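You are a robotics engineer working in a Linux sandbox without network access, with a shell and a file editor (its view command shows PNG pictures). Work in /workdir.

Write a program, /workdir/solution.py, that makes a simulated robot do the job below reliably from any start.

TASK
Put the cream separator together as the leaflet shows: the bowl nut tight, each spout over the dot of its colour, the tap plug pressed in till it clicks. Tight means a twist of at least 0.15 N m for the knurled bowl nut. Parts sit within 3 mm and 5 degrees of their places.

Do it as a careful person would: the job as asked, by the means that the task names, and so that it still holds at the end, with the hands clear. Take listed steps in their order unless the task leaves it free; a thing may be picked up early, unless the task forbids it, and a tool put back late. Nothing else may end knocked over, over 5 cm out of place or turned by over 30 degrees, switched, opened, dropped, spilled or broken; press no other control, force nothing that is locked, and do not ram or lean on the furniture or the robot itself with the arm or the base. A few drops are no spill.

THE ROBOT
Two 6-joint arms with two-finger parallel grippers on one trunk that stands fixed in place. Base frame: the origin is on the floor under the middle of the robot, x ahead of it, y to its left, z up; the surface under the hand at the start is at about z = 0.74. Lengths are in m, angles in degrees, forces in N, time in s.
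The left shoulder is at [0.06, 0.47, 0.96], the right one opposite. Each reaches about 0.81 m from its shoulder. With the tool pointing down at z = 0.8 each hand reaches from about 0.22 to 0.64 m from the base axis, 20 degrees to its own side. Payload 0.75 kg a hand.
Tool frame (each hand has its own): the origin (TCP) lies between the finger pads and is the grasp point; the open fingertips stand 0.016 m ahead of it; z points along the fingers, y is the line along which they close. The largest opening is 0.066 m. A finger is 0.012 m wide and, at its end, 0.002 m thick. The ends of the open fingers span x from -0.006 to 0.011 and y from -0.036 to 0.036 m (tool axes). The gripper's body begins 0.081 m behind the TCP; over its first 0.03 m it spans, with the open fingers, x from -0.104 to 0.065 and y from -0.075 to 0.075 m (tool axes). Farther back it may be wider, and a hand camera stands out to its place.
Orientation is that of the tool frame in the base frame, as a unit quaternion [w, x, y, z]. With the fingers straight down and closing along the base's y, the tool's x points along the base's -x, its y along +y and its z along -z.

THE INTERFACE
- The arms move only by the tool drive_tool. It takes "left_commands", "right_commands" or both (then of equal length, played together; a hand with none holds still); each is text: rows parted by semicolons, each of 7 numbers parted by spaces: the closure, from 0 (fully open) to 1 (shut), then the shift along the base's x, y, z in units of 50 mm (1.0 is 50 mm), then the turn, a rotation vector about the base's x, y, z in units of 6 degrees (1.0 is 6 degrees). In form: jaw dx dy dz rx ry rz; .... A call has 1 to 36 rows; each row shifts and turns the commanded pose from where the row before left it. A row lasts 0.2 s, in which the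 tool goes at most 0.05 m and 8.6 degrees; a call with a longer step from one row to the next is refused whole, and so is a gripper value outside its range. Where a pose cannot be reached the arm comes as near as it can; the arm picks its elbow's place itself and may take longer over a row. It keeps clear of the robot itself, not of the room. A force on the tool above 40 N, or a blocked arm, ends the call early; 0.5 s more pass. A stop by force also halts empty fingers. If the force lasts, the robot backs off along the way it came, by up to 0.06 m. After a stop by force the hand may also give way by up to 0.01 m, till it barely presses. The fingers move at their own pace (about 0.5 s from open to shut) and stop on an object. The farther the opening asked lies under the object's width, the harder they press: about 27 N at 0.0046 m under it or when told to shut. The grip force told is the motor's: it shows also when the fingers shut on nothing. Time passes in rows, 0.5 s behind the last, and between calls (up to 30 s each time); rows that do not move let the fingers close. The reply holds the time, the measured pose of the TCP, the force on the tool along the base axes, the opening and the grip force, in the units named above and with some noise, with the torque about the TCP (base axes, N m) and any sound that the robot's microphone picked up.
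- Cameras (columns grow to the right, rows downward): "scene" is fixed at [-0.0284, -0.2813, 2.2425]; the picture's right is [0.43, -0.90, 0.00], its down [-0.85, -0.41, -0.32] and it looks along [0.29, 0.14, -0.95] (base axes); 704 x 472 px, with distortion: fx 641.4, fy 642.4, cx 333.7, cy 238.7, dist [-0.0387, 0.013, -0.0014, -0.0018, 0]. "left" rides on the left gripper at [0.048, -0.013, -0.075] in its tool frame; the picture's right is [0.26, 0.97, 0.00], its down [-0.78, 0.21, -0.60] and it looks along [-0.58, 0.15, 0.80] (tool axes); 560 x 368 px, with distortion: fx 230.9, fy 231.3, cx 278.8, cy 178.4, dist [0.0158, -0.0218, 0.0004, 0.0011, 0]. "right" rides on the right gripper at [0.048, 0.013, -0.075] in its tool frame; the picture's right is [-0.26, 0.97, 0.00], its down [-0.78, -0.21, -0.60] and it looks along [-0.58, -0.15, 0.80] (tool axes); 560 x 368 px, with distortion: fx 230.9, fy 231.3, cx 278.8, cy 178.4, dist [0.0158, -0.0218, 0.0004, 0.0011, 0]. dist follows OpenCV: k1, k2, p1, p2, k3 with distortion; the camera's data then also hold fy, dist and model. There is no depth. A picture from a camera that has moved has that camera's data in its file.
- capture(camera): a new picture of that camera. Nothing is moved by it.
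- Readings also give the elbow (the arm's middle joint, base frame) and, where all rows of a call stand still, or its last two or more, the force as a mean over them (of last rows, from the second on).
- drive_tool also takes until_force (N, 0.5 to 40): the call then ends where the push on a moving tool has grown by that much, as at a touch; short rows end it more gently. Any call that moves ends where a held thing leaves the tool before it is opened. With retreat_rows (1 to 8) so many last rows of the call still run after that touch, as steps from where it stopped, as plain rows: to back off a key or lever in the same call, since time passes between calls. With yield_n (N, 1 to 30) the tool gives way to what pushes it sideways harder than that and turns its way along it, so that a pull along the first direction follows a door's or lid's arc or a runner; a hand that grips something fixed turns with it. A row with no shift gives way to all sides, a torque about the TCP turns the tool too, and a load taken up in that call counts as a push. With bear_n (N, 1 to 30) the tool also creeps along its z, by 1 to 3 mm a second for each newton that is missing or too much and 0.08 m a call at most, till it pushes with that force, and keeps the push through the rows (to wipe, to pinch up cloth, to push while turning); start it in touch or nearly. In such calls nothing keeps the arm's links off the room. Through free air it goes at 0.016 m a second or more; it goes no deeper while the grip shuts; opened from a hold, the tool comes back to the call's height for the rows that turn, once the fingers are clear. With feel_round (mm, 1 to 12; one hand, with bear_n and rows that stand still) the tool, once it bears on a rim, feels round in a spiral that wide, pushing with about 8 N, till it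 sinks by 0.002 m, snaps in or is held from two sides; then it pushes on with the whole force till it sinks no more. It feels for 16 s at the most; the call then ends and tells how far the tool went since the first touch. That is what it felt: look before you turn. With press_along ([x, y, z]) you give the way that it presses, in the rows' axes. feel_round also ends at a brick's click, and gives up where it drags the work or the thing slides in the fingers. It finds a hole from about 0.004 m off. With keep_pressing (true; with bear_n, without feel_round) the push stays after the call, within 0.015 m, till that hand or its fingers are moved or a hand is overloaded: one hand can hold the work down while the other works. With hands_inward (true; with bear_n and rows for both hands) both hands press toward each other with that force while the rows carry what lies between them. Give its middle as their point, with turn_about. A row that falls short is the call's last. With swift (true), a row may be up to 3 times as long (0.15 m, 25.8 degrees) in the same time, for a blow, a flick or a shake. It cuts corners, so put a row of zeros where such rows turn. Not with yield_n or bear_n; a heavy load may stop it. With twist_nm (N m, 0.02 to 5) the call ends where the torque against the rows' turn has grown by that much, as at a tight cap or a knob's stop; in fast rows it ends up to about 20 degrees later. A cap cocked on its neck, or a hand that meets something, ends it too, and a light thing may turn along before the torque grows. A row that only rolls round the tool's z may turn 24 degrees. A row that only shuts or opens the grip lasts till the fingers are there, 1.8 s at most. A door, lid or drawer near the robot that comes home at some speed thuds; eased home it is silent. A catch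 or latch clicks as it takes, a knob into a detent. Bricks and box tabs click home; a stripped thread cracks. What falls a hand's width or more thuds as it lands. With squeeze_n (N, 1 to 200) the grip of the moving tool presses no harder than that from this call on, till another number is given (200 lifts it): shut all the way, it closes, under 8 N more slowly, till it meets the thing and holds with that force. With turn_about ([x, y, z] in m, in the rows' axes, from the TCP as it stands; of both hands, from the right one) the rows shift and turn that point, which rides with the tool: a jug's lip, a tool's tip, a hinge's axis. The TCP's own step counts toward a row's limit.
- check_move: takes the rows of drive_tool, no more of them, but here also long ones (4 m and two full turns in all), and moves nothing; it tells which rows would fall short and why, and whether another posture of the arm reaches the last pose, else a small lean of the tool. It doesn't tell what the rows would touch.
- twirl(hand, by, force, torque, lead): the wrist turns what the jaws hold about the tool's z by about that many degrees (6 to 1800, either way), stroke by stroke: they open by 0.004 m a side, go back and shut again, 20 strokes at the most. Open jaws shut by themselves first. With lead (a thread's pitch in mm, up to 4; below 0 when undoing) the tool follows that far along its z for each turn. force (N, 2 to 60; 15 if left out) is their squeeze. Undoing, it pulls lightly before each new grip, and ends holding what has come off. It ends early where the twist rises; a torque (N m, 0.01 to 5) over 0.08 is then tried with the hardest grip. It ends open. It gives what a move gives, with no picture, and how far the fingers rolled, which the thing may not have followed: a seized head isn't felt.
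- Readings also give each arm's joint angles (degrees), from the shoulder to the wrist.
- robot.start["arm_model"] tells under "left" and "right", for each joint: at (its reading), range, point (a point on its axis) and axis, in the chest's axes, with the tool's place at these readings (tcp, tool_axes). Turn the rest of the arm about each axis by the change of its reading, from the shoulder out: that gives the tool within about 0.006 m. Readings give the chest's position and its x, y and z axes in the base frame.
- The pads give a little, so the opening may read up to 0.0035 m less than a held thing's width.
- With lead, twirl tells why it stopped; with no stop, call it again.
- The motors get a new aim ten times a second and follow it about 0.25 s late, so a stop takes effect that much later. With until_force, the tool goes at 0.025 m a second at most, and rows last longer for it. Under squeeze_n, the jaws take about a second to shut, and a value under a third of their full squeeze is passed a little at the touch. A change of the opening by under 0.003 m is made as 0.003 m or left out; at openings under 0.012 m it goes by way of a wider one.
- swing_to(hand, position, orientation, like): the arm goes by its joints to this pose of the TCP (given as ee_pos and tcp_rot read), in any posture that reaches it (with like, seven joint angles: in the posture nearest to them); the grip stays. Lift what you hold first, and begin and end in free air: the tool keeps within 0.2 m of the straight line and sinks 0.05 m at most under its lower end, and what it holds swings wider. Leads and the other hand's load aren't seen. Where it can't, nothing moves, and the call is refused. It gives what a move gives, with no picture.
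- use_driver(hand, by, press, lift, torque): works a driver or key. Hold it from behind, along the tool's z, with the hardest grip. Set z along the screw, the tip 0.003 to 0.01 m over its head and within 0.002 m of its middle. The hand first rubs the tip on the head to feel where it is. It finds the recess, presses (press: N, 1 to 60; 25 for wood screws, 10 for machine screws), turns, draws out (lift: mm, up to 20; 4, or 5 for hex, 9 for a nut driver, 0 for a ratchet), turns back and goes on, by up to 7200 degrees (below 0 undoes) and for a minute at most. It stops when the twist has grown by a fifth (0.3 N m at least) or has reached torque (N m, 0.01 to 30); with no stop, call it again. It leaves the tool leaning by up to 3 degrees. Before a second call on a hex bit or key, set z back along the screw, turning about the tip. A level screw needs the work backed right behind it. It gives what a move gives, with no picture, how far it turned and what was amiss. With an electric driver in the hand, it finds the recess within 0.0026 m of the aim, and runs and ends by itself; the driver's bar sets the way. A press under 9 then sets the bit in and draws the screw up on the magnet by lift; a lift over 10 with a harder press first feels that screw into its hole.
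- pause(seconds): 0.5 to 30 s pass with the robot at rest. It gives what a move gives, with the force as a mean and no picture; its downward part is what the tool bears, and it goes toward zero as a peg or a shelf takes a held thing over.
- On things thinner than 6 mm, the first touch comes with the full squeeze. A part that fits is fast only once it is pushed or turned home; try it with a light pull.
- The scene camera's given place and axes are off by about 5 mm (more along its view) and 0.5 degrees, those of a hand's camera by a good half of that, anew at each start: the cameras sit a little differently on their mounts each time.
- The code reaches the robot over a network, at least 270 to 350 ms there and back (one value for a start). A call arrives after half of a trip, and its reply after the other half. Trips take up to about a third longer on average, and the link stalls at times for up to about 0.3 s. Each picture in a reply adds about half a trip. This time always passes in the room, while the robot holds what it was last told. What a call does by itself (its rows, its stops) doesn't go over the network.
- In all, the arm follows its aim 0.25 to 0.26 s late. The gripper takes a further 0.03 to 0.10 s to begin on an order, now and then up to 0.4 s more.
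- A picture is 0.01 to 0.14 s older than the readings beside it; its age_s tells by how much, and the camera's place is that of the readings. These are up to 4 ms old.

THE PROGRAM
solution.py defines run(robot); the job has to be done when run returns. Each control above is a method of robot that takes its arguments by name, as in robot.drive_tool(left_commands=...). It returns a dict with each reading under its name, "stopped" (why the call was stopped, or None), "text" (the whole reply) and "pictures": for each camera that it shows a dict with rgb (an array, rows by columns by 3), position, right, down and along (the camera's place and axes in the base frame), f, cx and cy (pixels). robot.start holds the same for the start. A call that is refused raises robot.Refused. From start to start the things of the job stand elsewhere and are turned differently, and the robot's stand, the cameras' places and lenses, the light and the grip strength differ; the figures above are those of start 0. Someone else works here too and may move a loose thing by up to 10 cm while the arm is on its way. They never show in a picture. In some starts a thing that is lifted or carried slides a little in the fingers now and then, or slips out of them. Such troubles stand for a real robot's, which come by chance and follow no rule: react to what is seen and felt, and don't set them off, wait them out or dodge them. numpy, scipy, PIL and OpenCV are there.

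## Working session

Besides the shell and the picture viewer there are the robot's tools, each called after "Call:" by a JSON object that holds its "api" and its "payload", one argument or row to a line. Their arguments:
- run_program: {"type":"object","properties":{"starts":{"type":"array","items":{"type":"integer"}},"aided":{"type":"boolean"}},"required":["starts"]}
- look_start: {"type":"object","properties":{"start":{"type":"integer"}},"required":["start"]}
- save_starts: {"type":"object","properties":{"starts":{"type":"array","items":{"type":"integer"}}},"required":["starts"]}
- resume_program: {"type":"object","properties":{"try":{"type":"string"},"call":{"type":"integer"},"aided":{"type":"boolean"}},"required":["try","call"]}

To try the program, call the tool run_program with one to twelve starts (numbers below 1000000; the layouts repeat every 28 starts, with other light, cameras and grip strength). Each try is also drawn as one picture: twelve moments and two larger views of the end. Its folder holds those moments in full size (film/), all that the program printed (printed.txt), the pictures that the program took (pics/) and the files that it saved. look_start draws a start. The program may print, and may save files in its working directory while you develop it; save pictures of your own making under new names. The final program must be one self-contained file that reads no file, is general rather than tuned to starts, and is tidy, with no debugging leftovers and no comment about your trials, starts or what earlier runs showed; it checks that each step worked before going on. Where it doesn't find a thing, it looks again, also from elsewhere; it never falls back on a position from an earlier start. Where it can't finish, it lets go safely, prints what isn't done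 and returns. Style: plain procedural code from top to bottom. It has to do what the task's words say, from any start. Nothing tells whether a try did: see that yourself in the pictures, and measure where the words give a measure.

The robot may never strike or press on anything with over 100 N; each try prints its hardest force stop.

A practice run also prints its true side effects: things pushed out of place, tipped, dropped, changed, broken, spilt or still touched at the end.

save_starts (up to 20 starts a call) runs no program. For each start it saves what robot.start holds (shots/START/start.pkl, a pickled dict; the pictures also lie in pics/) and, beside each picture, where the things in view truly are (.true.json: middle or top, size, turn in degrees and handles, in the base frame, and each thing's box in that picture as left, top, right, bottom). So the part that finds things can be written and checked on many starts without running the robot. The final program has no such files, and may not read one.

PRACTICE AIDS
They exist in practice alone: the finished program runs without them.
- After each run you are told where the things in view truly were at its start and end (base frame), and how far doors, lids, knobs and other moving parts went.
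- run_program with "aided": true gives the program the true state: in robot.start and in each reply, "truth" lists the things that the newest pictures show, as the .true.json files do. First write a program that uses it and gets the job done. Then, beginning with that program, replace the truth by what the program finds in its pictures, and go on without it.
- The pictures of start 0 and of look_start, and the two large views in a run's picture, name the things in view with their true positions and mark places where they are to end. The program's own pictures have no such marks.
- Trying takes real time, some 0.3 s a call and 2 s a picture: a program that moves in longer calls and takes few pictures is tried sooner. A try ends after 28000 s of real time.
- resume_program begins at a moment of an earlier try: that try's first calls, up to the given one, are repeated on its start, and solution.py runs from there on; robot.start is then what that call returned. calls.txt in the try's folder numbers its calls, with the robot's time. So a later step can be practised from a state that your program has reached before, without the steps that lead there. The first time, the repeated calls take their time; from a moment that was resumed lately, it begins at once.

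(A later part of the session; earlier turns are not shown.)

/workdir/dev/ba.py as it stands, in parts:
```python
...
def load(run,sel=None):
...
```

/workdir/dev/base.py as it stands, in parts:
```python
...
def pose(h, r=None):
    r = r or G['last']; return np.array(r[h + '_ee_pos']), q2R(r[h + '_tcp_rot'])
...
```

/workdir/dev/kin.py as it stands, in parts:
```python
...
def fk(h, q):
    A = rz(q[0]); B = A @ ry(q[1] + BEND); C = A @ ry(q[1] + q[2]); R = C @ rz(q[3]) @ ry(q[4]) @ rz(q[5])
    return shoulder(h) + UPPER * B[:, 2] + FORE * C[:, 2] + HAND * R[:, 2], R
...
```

```bash
cd /workdir; cat > dev/sysid.py <<'E'
exec(open('dev/base.py').read()); exec(open('dev/kin.py').read())
def jr(h,r):
    j=np.array(r[h+'_joint angles'])[[0,1,3,4,5,6]]; return j*([-1,1,1,-1,1,-1] if h=='left' else 1)
L=pickle.load(open('runs/006_start1/log.pkl','rb'))
for e in L:
    if e[0] in('small','settle') and e[1]=='left': print(e[0],e[3]['time'],e[2].round(1),(jr(e[1],e[3])-e[2]).round(1), e[3]['left_ee_pos'],e[3]['left_contact_force'])
for s in (1,2,3):
  L=pickle.load(open(f'runs/006_start{s}/log.pkl','rb'))
  for h in ('left','right'):
    D=[e for e in L if e[0]=='dir' and e[1]==h]; Q=[];M=[];W=[]
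    for a,b in zip(D[::2],D[1::2]):
        sg=np.sign(a[2]-b[2]); ea=jr(h,a[3])-a[2]; eb=jr(h,b[3])-b[2]
        Q.append(a[2]); M.append((ea+eb)/2); W.append((eb-ea)/2*sg)
    print(s,h,'mid',np.mean(M,0).round(2),np.std(M,0).round(2),'half',np.mean(W,0).round(2),np.std(W,0).round(2))
    if s==1 and h=='left':
        for q,m,w in zip(Q,M,W): print(q.round(0),m.round(2),w.round(2))
E
python3 dev/sysid.py
```

```text
small 32.3 [-53.1  40.8  60.4   1.   38.2  12.2] [-0.  -0.3  0.7 -1.2 -0.5  1. ] [0.4583, -0.0614, 0.9374] [-4.7, 3.7, 2.1]
small 34.0 [-53.4  40.5  60.1   0.7  37.9  11.9] [ 0.3  0.1  1.  -1.1 -0.1  1.3] [0.4578, -0.0617, 0.9364] [-3.5, 4.2, 0.5]
small 35.8 [-53.7  40.2  59.8   0.4  37.6  11.6] [ 0.3  0.4  1.1 -1.2 -0.1  1.3] [0.4555, -0.0653, 0.9387] [-5.4, 8.1, -0.3]
small 37.5 [-54.   39.9  59.5   0.1  37.3  11.3] [ 0.3  0.7  1.1 -1.   0.1  1.3] [0.4532, -0.0685, 0.9408] [-7.0, 10.4, -1.8]
small 39.1 [-54.3  39.6  59.2  -0.2  37.   11. ] [ 0.3  1.   0.9 -1.1  0.3  1.3] [0.4513, -0.0726, 0.9447] [-6.3, 8.2, -3.9]
small 40.8 [-54.6  39.3  58.9  -0.5  36.7  10.7] [ 0.4  1.3  1.  -1.4  0.1  1.4] [0.4491, -0.0766, 0.9473] [-3.7, 6.2, -3.2]
small 42.5 [-54.9  39.   58.6  -0.8  36.4  10.4] [ 0.2  1.6  0.9 -1.   0.2  1.1] [0.4457, -0.0815, 0.9514] [-3.0, 4.9, -4.2]
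small 44.2 [-55.2  38.7  58.3  -1.1  36.1  10.1] [ 0.3  1.8  1.1 -1.2 -0.   1.3] [0.4437, -0.0846, 0.9537] [-0.4, -0.2, -3.9]
small 45.8 [-55.5  38.4  58.   -1.4  35.8   9.8] [ 0.4  2.1  0.9 -1.3 -0.1  1.4] [0.4423, -0.0888, 0.9594] [6.0, -7.7, -2.1]
small 47.5 [-55.8  38.1  57.7  -1.7  35.5   9.5] [ 0.4  2.2  1.1 -1.3  0.2  1.3] [0.4395, -0.0913, 0.9618] [0.8, -1.9, -5.8]
small 49.2 [-56.1  37.8  57.4  -2.   35.2   9.2] [ 0.3  2.2  1.2 -1.   0.3  1. ] [0.4361, -0.0948, 0.9677] [1.3, -1.4, -5.4]
small 50.8 [-55.8  38.1  57.7  -1.7  35.5   9.5] [ 0.1  1.9  0.9 -1.5 -0.3  1.1] [0.438, -0.0945, 0.9694] [5.0, -8.1, -3.0]
small 52.5 [-55.5  38.4  58.   -1.4  35.8   9.8] [ 0.2  1.5  0.6 -1.7 -0.1  1.2] [0.4409, -0.0912, 0.9682] [-0.4, -1.3, -3.4]
small 54.2 [-55.2  38.7  58.3  -1.1  36.1  10.1] [ 0.1  1.2  0.6 -1.5 -0.4  1.2] [0.4428, -0.0883, 0.9663] [7.9, -13.3, 1.0]
small 55.9 [-54.9  39.   58.6  -0.8  36.4  10.4] [ 0.1  0.9  0.7 -1.6 -0.7  1.4] [0.4456, -0.0849, 0.9637] [6.5, -9.3, 2.3]
small 57.7 [-54.6  39.3  58.9  -0.5  36.7  10.7] [ 0.1  0.5  1.1 -1.8 -0.8  1.5] [0.447, -0.0801, 0.9579] [0.2, -0.9, 0.2]
small 59.3 [-54.3  39.6  59.2  -0.2  37.   11. ] [ 0.2  0.2  1.1 -2.  -0.9  1.6] [0.4498, -0.0769, 0.9552] [5.5, -7.7, 2.2]
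small 61.0 [-54.   39.9  59.5   0.1  37.3  11.3] [ 0.2 -0.   0.9 -1.8 -0.5  1.7] [0.4525, -0.0723, 0.953] [-2.4, 3.2, 1.0]
small 62.6 [-53.7  40.2  59.8   0.4  37.6  11.6] [ 0.2 -0.2  0.8 -1.4 -0.5  1.5] [0.4553, -0.0683, 0.9491] [-1.8, 3.1, 2.0]
small 64.4 [-53.4  40.5  60.1   0.7  37.9  11.9] [ 0.2 -0.5  0.9 -1.7 -0.7  1.5] [0.4571, -0.0652, 0.9455] [-1.2, -0.4, 2.7]
small 66.1 [-53.1  40.8  60.4   1.   38.2  12.2] [ 0.3 -0.4  0.7 -1.9 -0.5  1.8] [0.4598, -0.0607, 0.9386] [-0.4, 1.0, 3.7]
settle 67.3 [-56.1  37.8  57.4  -2.   35.2   9.2] [ 0.4  2.2  1.5 -1.4  0.1  2. ] [0.4367, -0.094, 0.9658] [1.2, -1.1, -4.8]
settle 68.3 [-56.1  37.8  57.4  -2.   35.2   9.2] [ 0.4  2.1  1.4 -1.4  0.1  2. ] [0.4367, -0.0944, 0.9675] [1.9, -1.7, -4.6]
settle 69.5 [-56.1  37.8  57.4  -2.   35.2   9.2] [ 0.4  2.1  1.4 -1.4  0.1  2. ] [0.4366, -0.0945, 0.9685] [2.0, -1.5, -4.4]
settle 70.5 [-56.1  37.8  57.4  -2.   35.2   9.2] [ 0.4  2.1  1.3 -1.4  0.1  2. ] [0.4367, -0.0946, 0.969] [2.2, -3.3, -4.2]
settle 71.6 [-56.1  37.8  57.4  -2.   35.2   9.2] [ 0.4  2.   1.3 -1.4  0.1  2. ] [0.4365, -0.0947, 0.9699] [2.7, -2.9, -3.8]
1 left mid [ 0.3   0.39  0.23 -0.94  0.26  0.91] [0.31 0.5  0.35 0.65 0.54 0.77] half [0.15 0.96 0.4  0.18 0.21 0.19] [0.06 0.19 0.11 0.12 0.14 0.14]
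[-41. -11. 121. -23.  42.  41.] [ 0.77  0.27 -0.07 -1.25  1.08  1.48] [ 0.15  0.9   0.35  0.15  0.2  -0.  ]
[-46.  33.  72.  13.  48.  -5.] [ 0.35  0.56  0.76 -1.34 -0.17  1.23] [0.15 1.2  0.45 0.1  0.1  0.25]
[-11.   6.  96. -16.  64.  37.] [ 0.47  0.79  0.3  -0.92  0.37  0.73] [0.2  1.05 0.4  0.15 0.45 0.15]
[-37.  30.  57. -23.  58.  45.] [ 0.21  1.38  0.05 -1.11  0.5   0.61] [ 0.2   1.4   0.05  0.1  -0.1   0.3 ]
[-1.  3. 92. -7. 79. 17.] [ 0.37  0.41  0.04 -0.72  0.44  0.37] [0.15 0.95 0.5  0.2  0.   0.3 ]
[-35. -24. 117.   5.  37. -12.] [ 0.08  0.04  0.31 -0.76  0.04  0.73] [0.3  0.8  0.5  0.55 0.3  0.55]
[ -7. -12. 108.  -9.  79.  56.] [ 0.8   0.73 -0.61 -1.07  1.19  1.05] [0.1  0.8  0.5  0.2  0.4  0.15]
[-38.   6.  94.   9.  62. -32.] [-0.12  0.37  0.73 -0.2  -0.54 -0.07] [ 0.05  1.    0.5   0.25  0.3  -0.05]
[-46.  32.  54.   1.  87. -27.] [ 0.02  1.    0.18  0.   -0.32 -0.1 ] [0.1  1.2  0.35 0.05 0.2  0.25]
[-70. -16. 129.  40.  44. -47.] [ 0.12 -0.5   0.42 -0.61 -0.08  1.02] [0.1  0.75 0.4  0.1  0.15 0.2 ]
[-43. -25. 130.  18.  41. -22.] [-0.1  -0.23  0.45 -0.6  -0.28  0.51] [0.2  0.8  0.4  0.15 0.15 0.2 ]
[-49.  -1. 113. -16.  22.  15.] [ 0.62  0.58  0.38 -2.83  0.12  3.17] [0.15 0.95 0.45 0.2  0.25 0.2 ]
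[-16. -12. 119. -15.  54.  57.] [ 0.67  0.34 -0.13 -1.16  1.13  1.22] [0.2  0.85 0.45 0.3  0.35 0.1 ]
[-23. -10. 116.  27.  49. -34.] [-0.03 -0.3   0.47 -0.51  0.12  0.76] [0.1  0.8  0.3  0.05 0.25 0.05]
1 right mid [-0.5   0.56 -0.77  1.24  1.1  -1.3 ] [0.22 0.64 0.51 0.46 0.7  0.59] half [0.12 1.03 0.33 0.13 0.24 0.15] [0.09 0.16 0.15 0.19 0.09 0.21]
2 left mid [ 0.46  0.39 -0.04 -0.77  0.53  0.8 ] [0.34 0.43 0.36 0.49 0.64 0.56] half [0.15 0.89 0.34 0.16 0.26 0.14] [0.16 0.14 0.11 0.13 0.16 0.2 ]
2 right mid [-0.73 -0.17 -0.41  1.74  0.96 -1.94] [0.36 0.69 0.76 0.66 1.01 0.84] half [0.06 0.93 0.36 0.17 0.11 0.09] [0.11 0.08 0.17 0.14 0.14 0.17]
3 left mid [ 0.12  0.27  0.33 -0.3   0.01  0.29] [0.24 0.4  0.4  0.36 0.31 0.27] half [0.15 1.06 0.36 0.11 0.16 0.19] [0.11 0.17 0.25 0.12 0.19 0.14]
3 right mid [-0.58  0.2  -0.98  1.29  1.35 -1.25] [0.24 0.7  0.82 0.5  0.92 0.76] half [0.15 0.85 0.35 0.07 0.2  0.16] [0.11 0.21 0.18 0.15 0.13 0.21]
```

```bash
cd /workdir; cat > dev/sysid2.py <<'E'
exec(open('dev/base.py').read()); exec(open('dev/kin.py').read())
for s in (1,3):
  L=pickle.load(open(f'runs/006_start{s}/log.pkl','rb')); d=pickle.load(open(f'shots/{s}/start.pkl','rb'))
  for h in ('left','right')[s==3:]:
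    print(s,h,d[h+'_ee_pos'],d[h+'_tcp_rot'])
    def E(e):
        p,R=pose(h,e[3]); pc,Rc=fk(h,e[2]); return np.r_[(p-pc)*1000,np.degrees(Rot.from_matrix(R@Rc.T).as_rotvec()),np.degrees(Rot.from_matrix(Rc.T@R).as_rotvec())]
    for e in L:
        if e[0]=='big' and e[1]==h: print('big',E(e).round(1))
    D=[e for e in L if e[0]=='dir' and e[1]==h]
    for a,b in list(zip(D[::2],D[1::2]))[::2]: print(((E(a)+E(b))/2).round(1))
E
python3 dev/sysid2.py
```

```text
1 left [0.3427, 0.2407, 1.0529] [-0.004, 0.001, 1.0, 0.003]
big [ 1.5 -0.2 -1.5 -0.4  1.1 -0.6  0.9  1.   0. ]
big [-1.5  4.2 -5.3  0.1  1.  -0.3  0.8  0.5 -0.4]
big [ 2.5 -1.8 -2.8 -0.5  0.6 -0.4  0.7  0.4 -0.1]
[-0.1  1.8 -1.6 -0.   1.  -0.3  1.   0.3 -0.3]
[-0.5  0.5 -6.9 -0.6  1.3 -0.1  1.3  0.5 -0.3]
[-0.3  0.  -3.6 -0.6  0.8 -0.   0.8  0.5 -0.1]
[-0.   0.7 -0.5 -0.8  1.3 -0.2  1.5 -0.1 -0.1]
[  1.   -1.2 -10.2   0.6   0.5   0.1  -0.4   0.7  -0.1]
[-1.7 -0.9 -2.4 -0.1  0.3 -0.4  0.4  0.2  0.2]
[-1.6  0.7 -1.9 -0.6  1.2 -0.4  1.3  0.1 -0.2]
1 right [0.3437, -0.0855, 1.0069] [-0.004, -0.001, 1.0, -0.005]
big [ 3.1  0.4  1.2  0.6  1.3  0.6 -1.1  1.1  0.2]
big [-1.5 -2.9 -1.  -0.1  0.7  0.6 -0.7  0.6 -0. ]
big [ 1.8  1.5  1.6  0.2  1.3  1.1 -1.1  1.2 -0.4]
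[-0.7 -0.9 -0.1 -0.3  0.3  0.5 -0.2  0.3 -0.6]
[ 2.1  1.3 -2.  -0.1  0.3  0.2  0.3  0.2 -0.1]
[ 0.1 -0.  -3.9 -0.8  1.4  0.7 -1.4  1.  -0.4]
[-0.3 -0.6  1.5 -0.1  1.   0.5 -0.9  0.7 -0.1]
[ 1.1  0.2 -0.8  0.3  1.6  0.8 -1.6  0.6  0.2]
[-0.5 -1.   2.4  0.1  0.3  0.4 -0.3  0.3 -0.4]
[ 0.7 -0.9 -5.4  0.1  1.6  0.6 -1.3  1.1 -0.1]
3 right [0.3495, -0.0543, 1.0055] [-0.004, -0.001, 1.0, -0.006]
big [ 2.3 -0.1  3.3  0.6  0.9  0.6 -1.   0.7  0.1]
big [ 0.6 -5.1 -0.5  0.   0.7  0.7 -0.8  0.5 -0. ]
big [ 2.2 -0.2  3.3  0.6  0.9  1.1 -1.3  0.7 -0.3]
[ 1.1  1.1  4.   1.1  1.4  0.1 -1.7  0.5 -0.1]
[ 0.9 -0.1 -1.1  0.1  0.8  0.5 -0.7  0.7 -0.3]
[-0.8  0.7  5.   0.6  0.5  0.2 -0.7  0.3 -0.1]
[ 1.7  3.   1.5 -0.2  0.7  0.7 -0.8  0.6 -0.2]
[ 0.6  1.   5.4  0.3  1.3 -0.1 -1.3  0.4  0. ]
[ 1.2  1.  -0.5 -0.1  1.8  0.2 -1.6  0.7 -0.1]
[-1.2 -0.7  0.4  0.1  0.5  0.5 -0.4  0.6 -0.3]
```

```bash
cd /workdir; ls; ls dev tmp runs; wc -l dev/*.py
```

```text
dev
pics
runs
shots
solution.py
start0
tmp
dev:
ba.py
ba2.py
base.py
e1.py
e2.py
e3.py
errfit.py
fitbox.py
kin.py
lay.py
lay2.py
mont.py
rect.py
sysid.py
sysid2.py
trk.py
vis.py

runs:
002_start1
004_start0
005_start0
006_start1
006_start2
006_start3

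tmp:
V.pkl
V2.pkl
m.png
m2.png
   84 dev/ba.py
   99 dev/ba2.py
   40 dev/base.py
   15 dev/e1.py
   38 dev/e2.py
   31 dev/e3.py
   25 dev/errfit.py
   11 dev/fitbox.py
   20 dev/kin.py
    9 dev/lay.py
   23 dev/lay2.py
   15 dev/mont.py
   23 dev/rect.py
   16 dev/sysid.py
   11 dev/sysid2.py
   71 dev/trk.py
   40 dev/vis.py
  571 total
```

```bash
cd /workdir; cat dev/base.py dev/kin.py dev/vis.py
```

```text
import numpy as np, cv2, pickle, os, time
from scipy.spatial.transform import Rotation as Rot
np.set_printoptions(precision=4, suppress=True, linewidth=200)
DOWN = np.diag([-1.0, 1.0, -1.0])
G = {}
def q2R(q): return Rot.from_quat([q[1], q[2], q[3], q[0]]).as_matrix()
def R2q(R):
    x, y, z, w = Rot.from_matrix(R).as_quat(); return [float(w), float(x), float(y), float(z)]
def rz(a): return Rot.from_euler('z', a, degrees=True).as_matrix()
def ry(a): return Rot.from_euler('y', a, degrees=True).as_matrix()
def rx(a): return Rot.from_euler('x', a, degrees=True).as_matrix()
def init(robot):
    G['robot'] = robot; G['last'] = robot.start; G['log'] = []
    G['cmd'] = {h: [np.array(robot.start[h + '_ee_pos']), q2R(robot.start[h + '_tcp_rot']), 0.0] for h in ('left', 'right')}
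def pose(h, r=None):
    r = r or G['last']; return np.array(r[h + '_ee_pos']), q2R(r[h + '_tcp_rot'])
def rows_to(h, p, R=None, jaw=None, step=0.04, ang=7.0, hold=0):
    c = G['cmd'][h]
    R = c[1] if R is None else R; jaw = c[2] if jaw is None else jaw
    dp = np.array(p) - c[0]; rv = np.degrees(Rot.from_matrix(R @ c[1].T).as_rotvec())
    n = int(max(1, np.ceil(np.linalg.norm(dp) / step), np.ceil(np.linalg.norm(rv) / ang)))
    rows = [[jaw, *(dp / n / 0.05), *(rv / n / 6)]] * n + [[jaw, 0, 0, 0, 0, 0, 0]] * hold
    G['cmd'][h] = [np.array(p, float), R, jaw]
    return rows
def txt(rows): return '; '.join(' '.join('%.5f' % v for v in r) for r in rows)
def move(h, p, R=None, jaw=None, step=0.04, ang=7.0, hold=0, **kw):
    rows = rows_to(h, p, R, jaw, step, ang, hold)
    for i in range(0, len(rows), 36):
        r = G['robot'].drive_tool(**{h + '_commands': txt(rows[i:i + 36])}, **kw)
        G['last'] = r
    return r
def show(h, tag=''):
    r = G['last']; p, R = pose(h); c = G['cmd'][h]
    print(tag, h, 't', r['time'], 'p', p, 'err', (p - c[0]) * 1000, 'rot', np.degrees(Rot.from_matrix(R @ c[1].T).as_rotvec()).round(2), 'F', r[h + '_contact_force'], 'T', r[h + '_wrist_torque'], 'w', r[h + '_gripper_width'], r[h + '_grip_force'], 'J', r[h + '_joint angles'], r['stopped'])
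def snap(cam, tag=''):
    r = G['robot'].capture(camera=cam)
    G['log'].append((tag, cam, r))
    return r
def save():
    pickle.dump(G['log'], open('log.pkl', 'wb'))
UPPER, FORE, HAND, BEND = 0.3059, 0.300, 0.1997, 11.2
SIDE = {'left': 1.0, 'right': -1.0}
def shoulder(h): return np.array([0.06, 0.47 * SIDE[h], 0.96])
def ik(h, p, R):
    """joint readings (6) for a pose or None"""
    w = np.asarray(p) - HAND * R[:, 2] - shoulder(h)
    az = np.degrees(np.arctan2(w[1], w[0])); r = np.hypot(w[0], w[1]); d = np.hypot(r, w[2])
    c = (d * d - UPPER ** 2 - FORE ** 2) / (2 * UPPER * FORE)
    if abs(c) > 1: return None
    e = np.arccos(c)
    s = np.arctan2(r, w[2]) - np.arctan2(FORE * np.sin(e), UPPER + FORE * np.cos(e))
    M = (rz(az) @ ry(np.degrees(s + e))).T @ R
    a = np.degrees(np.arctan2(M[1, 2], M[0, 2])); b = np.degrees(np.arccos(np.clip(M[2, 2], -1, 1))); g = np.degrees(np.arctan2(M[2, 1], -M[2, 0]))
    return np.array([az, np.degrees(s) - BEND, np.degrees(e) + BEND, a, b, g])
def fk(h, q):
    A = rz(q[0]); B = A @ ry(q[1] + BEND); C = A @ ry(q[1] + q[2]); R = C @ rz(q[3]) @ ry(q[4]) @ rz(q[5])
    return shoulder(h) + UPPER * B[:, 2] + FORE * C[:, 2] + HAND * R[:, 2], R
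def tool(az, tilt, roll=0):
    """fingers pointing down, leaning by tilt toward the azimuth az; roll 0: camera on the underside"""
    return rz(az) @ ry(180 - tilt) @ rz(roll)
import numpy as np, cv2, json, pickle
from scipy.spatial.transform import Rotation as Rot
from scipy.optimize import least_squares
np.set_printoptions(precision=4, suppress=True, linewidth=200)
class Cam:
    def __init__(s,p):
        s.p=np.array(p['position'],float); R=np.array([p['right'],p['down'],p['along']],float).T
        u,_,vt=np.linalg.svd(R); s.R=u@vt
        s.K=np.array([[p['f'],0,p['cx']],[0,p['fy'],p['cy']],[0,0,1]]); s.d=np.array(p['dist'],float); s.rgb=p.get('rgb')
        s.p0=s.p.copy(); s.R0=s.R.copy()
    def moved(s,x):
        import copy
        c=copy.copy(s); c.p=s.p+x[:3]; c.R=Rot.from_rotvec(x[3:6]).as_matrix()@s.R; return c
    def proj(s,P):
        P=np.asarray(P,float); Q=(P-s.p)@s.R; x=Q[...,0]/Q[...,2]; y=Q[...,1]/Q[...,2]
        k1,k2,p1,p2,k3=s.d; r2=x*x+y*y; g=1+k1*r2+k2*r2*r2
        xd=x*g+2*p1*x*y+p2*(r2+2*x*x); yd=y*g+p1*(r2+2*y*y)+2*p2*x*y
        return np.stack([s.K[0,0]*xd+s.K[0,2],s.K[1,1]*yd+s.K[1,2]],-1)
    def ray(s,uv):
        uv=np.asarray(uv,float); n=cv2.undistortPoints(uv.reshape(-1,1,2),s.K,s.d).reshape(uv.shape)
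        return np.concatenate([n,np.ones(uv.shape[:-1]+(1,))],-1)@s.R.T
    def hit(s,uv,z):
        r=s.ray(uv); return s.p+r*((z-s.p[2])/r[...,2:3])
def circ(c,r,z,n=48):
    a=np.arange(n)*2*np.pi/n
    return np.stack([c[0]+r*np.cos(a),c[1]+r*np.sin(a),np.full(n,z)],-1)
PROF={'cone disc':[(0.03,0),(0.012,0.024)],'brass top disc':[(0.03,0),(0.012,0.034)],'sealing ring':[(0.035,0),(0.035,0.005)],
 'bowl hood':[(0.035,0),(0.035,0.03),(0.015,0.066)],'float chamber':[(0.045,0),(0.052,0.01),(0.052,0.046)],'milk float':[(0.025,0),(0.025,0.01),(0.005,0.026)],
 'milk tank':[(0.045,0),(0.08,0.05),(0.08,0.08)],'knurled bowl nut':[(0.0145,0),(0.0145,0.013)],'bowl base':[(0.035,0),(0.035,0.008),(0.005,0.087)]}
def box_pose(c,things):
    H,W=c.rgb.shape[:2]
    T=[t for t in things if 'box' in t and t['name'] in PROF and t['tilt']==0 and t['box'][0]>-20 and t['box'][1]>-20 and t['box'][2]<W+20 and t['box'][3]<H+20]
    def res(x):
        cc=c.moved(x); o=[]
        for t in T:
            P=np.concatenate([circ(t['centre'],r,t['foot_top_z'][0]+z) for r,z in PROF[t['name']]]); uv=cc.proj(P)
            o+=list(np.r_[uv.min(0),uv.max(0)]-t['box'])
        return np.r_[o,x[:3]/0.02,x[3:]/0.1]
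    s=least_squares(res,np.zeros(6),loss='soft_l1')
    return c.moved(s.x),s.x,np.median(np.abs(s.fun)),len(T)
```

```bash
cd /workdir; cat dev/trk.py dev/ba2.py; cat dev/mont.py
```

```text
from vis import *
from scipy.ndimage import map_coordinates
def hidden(P, eye, segs, gap=0.0012):
    """which points have a surface of revolution between them and the eye; segs: (n,4) r0 z0 r1 z1"""
    D = eye - P; L = np.linalg.norm(D, axis=1, keepdims=True); D = D / L
    r0, z0, r1, z1 = segs.T; dz = z1 - z0; flat = np.abs(dz) < 1e-6
    b = (r1 - r0) / np.where(flat, 1, dz)
    x, y, z = P[:, :1], P[:, 1:2], P[:, 2:]; u, v, w = D[:, :1], D[:, 1:2], D[:, 2:]
    a = r0 + b * (z - z0)
    A = u * u + v * v - (b * w) ** 2; B = x * u + y * v - a * b * w; C = x * x + y * y - a * a
    disc = B * B - A * C
    with np.errstate(all='ignore'):
        s = np.sqrt(disc); out = np.zeros(A.shape, bool)
        for t in ((-B - s) / A, (-B + s) / A):
            k = (z + t * w - z0) / dz
            out |= (t > gap) & (t < L) & (k >= 0) & (k <= 1) & ~flat
        t = (z0 - z) / w; rr = np.hypot(x + t * u, y + t * v)
        out |= flat & (t > gap) & (t < L) & ((rr - r0) * (rr - r1) <= 0)
    return out.any(1)
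def samples(prof, eye, spacing):
    """(kind, index, u) samples: circles at the profile's corners and the sides' silhouettes"""
    S = []
    for i, (r, z) in enumerate(prof):
        if r > 0.001:
            n = max(12, int(2 * np.pi * r / spacing)); S += [(0, i, a) for a in (np.arange(n) + 0.5) * 2 * np.pi / n]
    for i in range(len(prof) - 1):
        if abs(prof[i + 1][1] - prof[i][1]) > 0.003:
            n = max(1, int(np.hypot(*(prof[i + 1] - prof[i])) / spacing))
            for sg in (1, -1): S += [(sg, i, u) for u in (np.arange(n) + 0.5) / n]
    return np.array(S)
def points(prof, eye, S):
    k, i, u = S[:, 0], S[:, 1].astype(int), S[:, 2]; j = np.minimum(i + 1, len(prof) - 1)
    d = prof[j] - prof[i]; side = k != 0
    rz_ = prof[i] + d * (u * side)[:, None]
    with np.errstate(all='ignore'):
        c = (prof[i, 0] + d[:, 0] / d[:, 1] * (eye[2] - prof[i, 1])) / np.hypot(eye[0], eye[1])
    ok = ~side | (np.abs(c) < 0.97)
    a = np.where(side, np.arctan2(eye[1], eye[0]) + k * np.arccos(np.clip(np.nan_to_num(c), -1, 1)), u)
    ca, sa = np.cos(a), np.sin(a)
    P = np.stack([rz_[:, 0] * ca, rz_[:, 0] * sa, rz_[:, 1]], 1)
    T = np.where(side[:, None], np.stack([d[:, 0] * ca, d[:, 0] * sa, d[:, 1]], 1), np.stack([-sa, ca, 0 * a], 1))
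    return P, T / np.linalg.norm(T, axis=1, keepdims=True), ok
def segs_of(prof): return np.c_[prof[:-1], prof[1:]]
def visible(prof, eye, S, extra=None):
    P, T, ok = points(prof, eye, S)
    i = S[:, 1].astype(int); d = np.diff(prof, axis=0); n = np.c_[d[:, 1], -d[:, 0]]; n /= np.linalg.norm(n, axis=1, keepdims=True)
    nv = np.r_[n[:1], n] + np.r_[n, n[-1:]]; nv /= np.linalg.norm(nv, axis=1, keepdims=True) + 1e-9
    m = np.where((S[:, 0] != 0)[:, None], n[np.minimum(i, len(n) - 1)], nv[i])
    rad = P[:, :2] / np.linalg.norm(P[:, :2], axis=1, keepdims=True)
    Q = P + 0.0002 * np.c_[rad * m[:, :1], m[:, 1]]
    return ok & ~hidden(Q, eye, segs_of(prof), 0.0001)
def prep(rgb, s=0.7):
    return cv2.GaussianBlur(np.sqrt(rgb.astype(np.float32) + 8) * 16, (0, 0), s)
def normals(cam, P, T):
    uv = cam.proj(P); t = cam.proj(P + 1e-4 * T) - uv; t /= np.linalg.norm(t, axis=1, keepdims=True) + 1e-12
    return uv, np.c_[-t[:, 1], t[:, 0]]
def search(img, uv, n, rng, thr=2.0):
    s = np.arange(-rng - 1, rng + 1.01, 0.5); t = np.c_[n[:, 1], -n[:, 0]]
    prof = 0
    for o in (-1.2, 0, 1.2):
        X = (uv + o * t)[:, None] + s[None, :, None] * n[:, None]
        prof = prof + cv2.remap(img, X[..., 0].astype(np.float32), X[..., 1].astype(np.float32), cv2.INTER_CUBIC, borderMode=cv2.BORDER_REPLICATE) / 3
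    g = np.linalg.norm(prof[:, 2:] - prof[:, :-2], axis=2) / np.sqrt(3); s = s[1:-1]
    pk = (g[:, 1:-1] >= g[:, :-2]) & (g[:, 1:-1] > g[:, 2:]) & (g[:, 1:-1] > thr)
    sc = pk * np.sqrt(g[:, 1:-1]) * np.exp(-0.5 * (s[1:-1] / (0.7 * rng)) ** 2)
    k = sc.argmax(1) + 1; r = np.arange(len(k)); a, b, c = g[r, k - 1], g[r, k], g[r, k + 1]
    off = s[k] + 0.25 * (a - c) / np.minimum(a - 2 * b + c, -1e-6)
    return off, np.where(sc.max(1) > 0, b, 0)
def finger_mask(rgbs):
    m = np.percentile(np.array([r.max(2) for r in rgbs]), 75, axis=0)
    return cv2.dilate((m < 45).astype(np.uint8), np.ones((9, 9))) > 0
import sys; sys.path.insert(0,'dev')
from ba import *
import ba
# parametric profiles: names in tuples are parameters (mm)
SPEC={
'disc':([('R',0),('R','e'),('r','H'),('h','H')],dict(R=30,e=1.5,r=13.5,H=24.3,h=8.5)),
'brass':([('R',0),('R','e'),('r','H'),('r','T'),('h','T')],dict(R=30,e=1.5,r=12,H=24.3,T=34.3,h=8.5)),
'ring':([('r',0),('R',0),('R','H'),('r','H'),('r',0)],dict(r=30,R=35,H=5)),
'hood':([('R',0),('R','a'),('r','b'),('r','H'),('h','H')],dict(R=35,a=28,r=15,b=56,H=66,h=7.5)),
'nut':([('R',0),('R','H'),('h','H')],dict(R=14.5,H=13,h=4.5)),
'float':([('R',0),('R','a'),('r','a'),('r','H'),(0,'H')],dict(R=25,a=10,r=6.5,H=26)),
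'base':([('R',0),('R','a'),('p','a'),('p','b'),('c','b'),('c','d'),('t','d'),('t','e'),('s','f'),('s','H'),(0,'H')],dict(R=35,a=3,p=29.5,b=8,c=12.5,d=26,t=8,e=72,s=5,f=75,H=87)),
'chamber':([('R','z'),('R','H'),('r','H'),('r','f'),('a','f'),('a','g'),('b','g'),('b','f'),('h','f')],dict(z=5,R=52,H=46,r=46.5,f=10,a=30,g=16,b=27,h=3.5)),
'tank':([('b',0),('R','a'),('R','H'),('r','H'),('r','c'),('d','f'),('s','f'),('s','g'),('h','g')],dict(b=48,R=80,a=50,H=80,r=76,c=50,d=47,f=10,s=10,g=26,h=5.5)),
'stand':([('F',8),('c','g'),('c','a'),('R','b'),('R','H'),('r','H'),('r','f'),('w','f'),('w','W'),('s','W'),('s','T'),(0,'U')],dict(F=46,c=36,g=22,a=55,R=52,b=64,H=96,r=46,f=78,w=12,W=87,s=5,T=108,U=112)),
'skim':([('R','z'),('R','H'),('r','H'),('r','f'),('i','f'),('i','g')],dict(z=5,R=52,H=58,r=45.5,f=42,i=40,g=30)),
'cream':([('R','z'),('R','H'),('r','H'),('r','f'),('a','f'),('a','g'),('b','g'),('b',0)],dict(z=5,R=52,H=42,r=45.5,f=14,a=25,g=21,b=21.5)),
'holder':([('R',0),('R','a'),('r','a'),('r','H'),('h','H')],dict(R=24,a=4,r=12,H=20,h=5.5)),
'plate':(None,dict(x0=-73,x1=135,y=78,z=7,dx=-44,dy=62,dr=9)),
}
FIX={(n,'H') for n in 'disc ring hood nut float base chamber tank skim cream holder'.split()}|{('brass','T')}
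PAR={n:dict(s[1]) for n,s in SPEC.items()}
def prof(n,par): return np.array([[par[v] if isinstance(v,str) else v for v in pt] for pt in SPEC[n][0]],float)/1000
def plate_pts(par,S):
    x0,x1,y,z=[par[k]/1000 for k in ('x0','x1','y','z')]
    C=np.array([[x0,-y,z],[x1,-y,z],[x1,y,z],[x0,y,z],[x0,-y,z]]); i=S[:,1].astype(int); u=S[:,2:3]; line=(S[:,0]==0)[:,None]
    d=C[i+1]-C[i]; a=S[:,2]
    D=np.c_[par['dx']/1000+par['dr']/1000*np.cos(a),S[:,0]*par['dy']/1000+par['dr']/1000*np.sin(a),np.full(len(a),z+0.0003)]
    return np.where(line,C[i]+u*d,D),np.where(line,d/np.linalg.norm(d,axis=1,keepdims=True),np.c_[-np.sin(a),np.cos(a),0*a])
def geo(n,par,eye,S):
    return plate_pts(par,S) if n=='plate' else points(prof(n,par),eye,S)[:2]
def samp(cam,n,o,px=4):
    eye=cam.p-o; d=np.linalg.norm(eye)
    if n=='plate':
        S=np.array([(0,i,u) for i in (0,2,3) for u in np.linspace(.03,.97,30)]+[(s,0,a) for s in (1,-1) for a in np.arange(14)*2*np.pi/14])
        P,T=plate_pts(PAR[n],S); ok=~hidden(P,eye,segs_of(prof('stand',PAR['stand'])))&~hidden(P-[0.1,0,0],eye-[0.1,0,0],np.array([[.04,0,.04,.14],[.04,.14,0,.14]]))
    else:
        pr=prof(n,PAR[n]); S=samples(pr,eye,px*d/231); S=S[visible(pr,eye,S)]; P,T,ok=points(pr,eye,S)
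    ok&=inview(cam,P+o)
    for m,o2 in cam.objs:
        if m not in (n,'plate') and np.linalg.norm(o2-o)>0.01 and np.linalg.norm(o2-o)<0.3: ok&=~hidden(P+o-o2,cam.p-o2,segs_of(prof(m,PAR[m])))
    return S[ok],P[ok]+o,T[ok]
def allp(cam,px=3,dmax=0.6):
    A=[samp(cam,n,o,px)[1:] for n,o in cam.objs if np.linalg.norm(cam.p-o)<dmax]
    return np.concatenate([a[0] for a in A]),np.concatenate([a[1] for a in A])
def adjust(V,rngs,free=None,dmax=0.42,psig=3.0):
    O={}
    for v in V:
        v.keys=[(n if n!='plate' else 'stand',tuple(np.round(o0,3))) for (n,o),o0 in zip(v.objs,v.o0)]
        for k,(n,o) in zip(v.keys,v.objs): O.setdefault(k,o.copy())
    ok=list(O); pk=[(n,k) for n in PAR for k in PAR[n] if (free is None or n in free) and (n,k) not in FIX]
    nv=6*len(V); no=3*len(ok); N=nv+no+len(pk)
    for rng in rngs:
        obs=[]
        for vi,v in enumerate(V):
            v.objs=[(n,O[k]) for k,(n,o) in zip(v.keys,v.objs)]
            for k,(n,o) in zip(v.keys,v.objs):
                if np.linalg.norm(v.p-o)>dmax: continue
                S,P,T=samp(v,n,o)
                if len(S)<8: continue
                uv,nn=normals(v,P,T); off,g=search(v.img,uv,nn,rng); m=g>0
                if m.sum()>5: obs.append((vi,k,n,S[m],(uv+off[:,None]*nn)[m],nn[m],np.minimum(g[m]/8,1)))
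        for it in range(3):
            A=np.zeros((N,N)); b=np.zeros(N); R=[]
            for vi,k,n,S,q,nn,w in obs:
                v=V[vi]; o=O[k]; par=PAR[n]
                f=lambda c,o,par,P=None:((c.proj((geo(n,par,v.p-o,S)[0] if P is None else P)+o)-q)*nn).sum(1)
                P=geo(n,par,v.p-o,S)[0]; r=f(v,o,par,P); J=[];I=[]
                for j in range(6): J.append((f(v.moved(np.eye(6)[j]*1e-5),o,par,P)-r)/1e-5); I.append(6*vi+j)
                for j in range(3): J.append(-J[j]); I.append(nv+3*ok.index(k)+j)
                for key in par:
                    if (n,key) in pk: J.append((f(v,o,{**par,key:par[key]+0.01})-r)/0.01); I.append(nv+no+pk.index((n,key)))
                J=np.array(J).T; W=w/(1+(r/(0.15*rng+0.2))**2); I=np.array(I)
                A[np.ix_(I,I)]+=J.T@(J*W[:,None]); b[I]-=J.T@(W*r); R+=list(r)
            d=np.r_[np.tile([1e4]*3+[1e3]*3,len(V)),np.zeros(no),np.full(len(pk),1/psig**2)]
            for j,k in enumerate(ok):
                sg=np.array([0.0004,0.0004,0.0004 if k[0] in ('disc','brass','ring') else 0.00005]) if k[0] not in ('stand','skim','cream','holder') else np.array([.02,.02,0.00005])
                d[nv+3*j:nv+3*j+3]=4/sg**2; b[nv+3*j:nv+3*j+3]-=4*(O[k]-np.array(k[1]))/sg**2
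            for j,(n,key) in enumerate(pk): b[nv+no+j]-=(PAR[n][key]-SPEC[n][1][key])/psig**2
            x=np.linalg.solve(A+np.diag(d),b)
            for vi,v in enumerate(V): c=v.moved(x[6*vi:6*vi+6]); v.p,v.R=c.p,c.R
            for j,k in enumerate(ok): O[k]=O[k]+x[nv+3*j:nv+3*j+3]
            for j,(n,key) in enumerate(pk): PAR[n][key]+=x[nv+no+j]
        print(rng,len(R),np.median(np.abs(R)).round(3))
    for v in V: v.objs=[(n,O[k]) for k,(n,o) in zip(v.keys,v.objs)]
    return O
if __name__=='__main__':
    V=pickle.load(open('tmp/V.pkl','rb'))[:37]
    V[18].p,V[18].R=V[18].p0+[.006,0,0],Rot.from_rotvec(np.radians([-1,3,6.3])).as_matrix()@V[18].R0
    off=lambda a:-0.032*np.array([np.cos(np.radians(a)),np.sin(np.radians(a)),0])
    ho=V[24].hit(np.array([559-224/.9,367-281/.9]),0.76); ho[2]=0.74; print(ho)
    for v in V:
        v.objs+=[('stand',np.array([.405,-.1,.74])),('plate',np.array([.405,-.1,.74])),('skim',np.array([.311,-.238,.74])+off(91)),('cream',np.array([.275,-.442,.74])+off(-58)),('holder',ho)]
        v.o0=[o.copy() for n,o in v.objs]
    O=adjust(V,(6,5,4,3,3,2,2,2))
    for n in PAR: print(n,{k:round(float(x),1) for k,x in PAR[n].items()})
    print([(k[0],O[k]) for k in O if k[0] in ('stand','holder')])
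    pickle.dump((V,PAR),open('tmp/V2.pkl','wb'))
    mont([draw(V[i],pts=allp(V[i])[0]) for i in (21,27,17,6)],2,'tmp/m.png',0.85)
import sys, cv2, numpy as np
def mont(files, cols, out, scale=1.0, labels=None):
    ims=[cv2.imread(f) if isinstance(f,str) else f for f in files]
    ims=[cv2.resize(i,None,fx=scale,fy=scale,interpolation=cv2.INTER_CUBIC if scale>1 else cv2.INTER_AREA) for i in ims]
    h=max(i.shape[0] for i in ims); w=max(i.shape[1] for i in ims)
    rows=(len(ims)+cols-1)//cols
    M=np.zeros((rows*h,cols*w,3),np.uint8)
    for k,i in enumerate(ims):
        y,x=k//cols*h,k%cols*w
        M[y:y+i.shape[0],x:x+i.shape[1]]=i
        if labels: cv2.putText(M,str(labels[k]),(x+4,y+16),0,0.5,(0,255,0),1)
    cv2.imwrite(out,M)
if __name__=='__main__':
    out=sys.argv[1]; cols=int(sys.argv[2]); sc=float(sys.argv[3]); fs=sys.argv[4:]
    mont(fs,cols,out,sc,[f.replace('/pics','').replace('.png','')[-28:] for f in fs])
```

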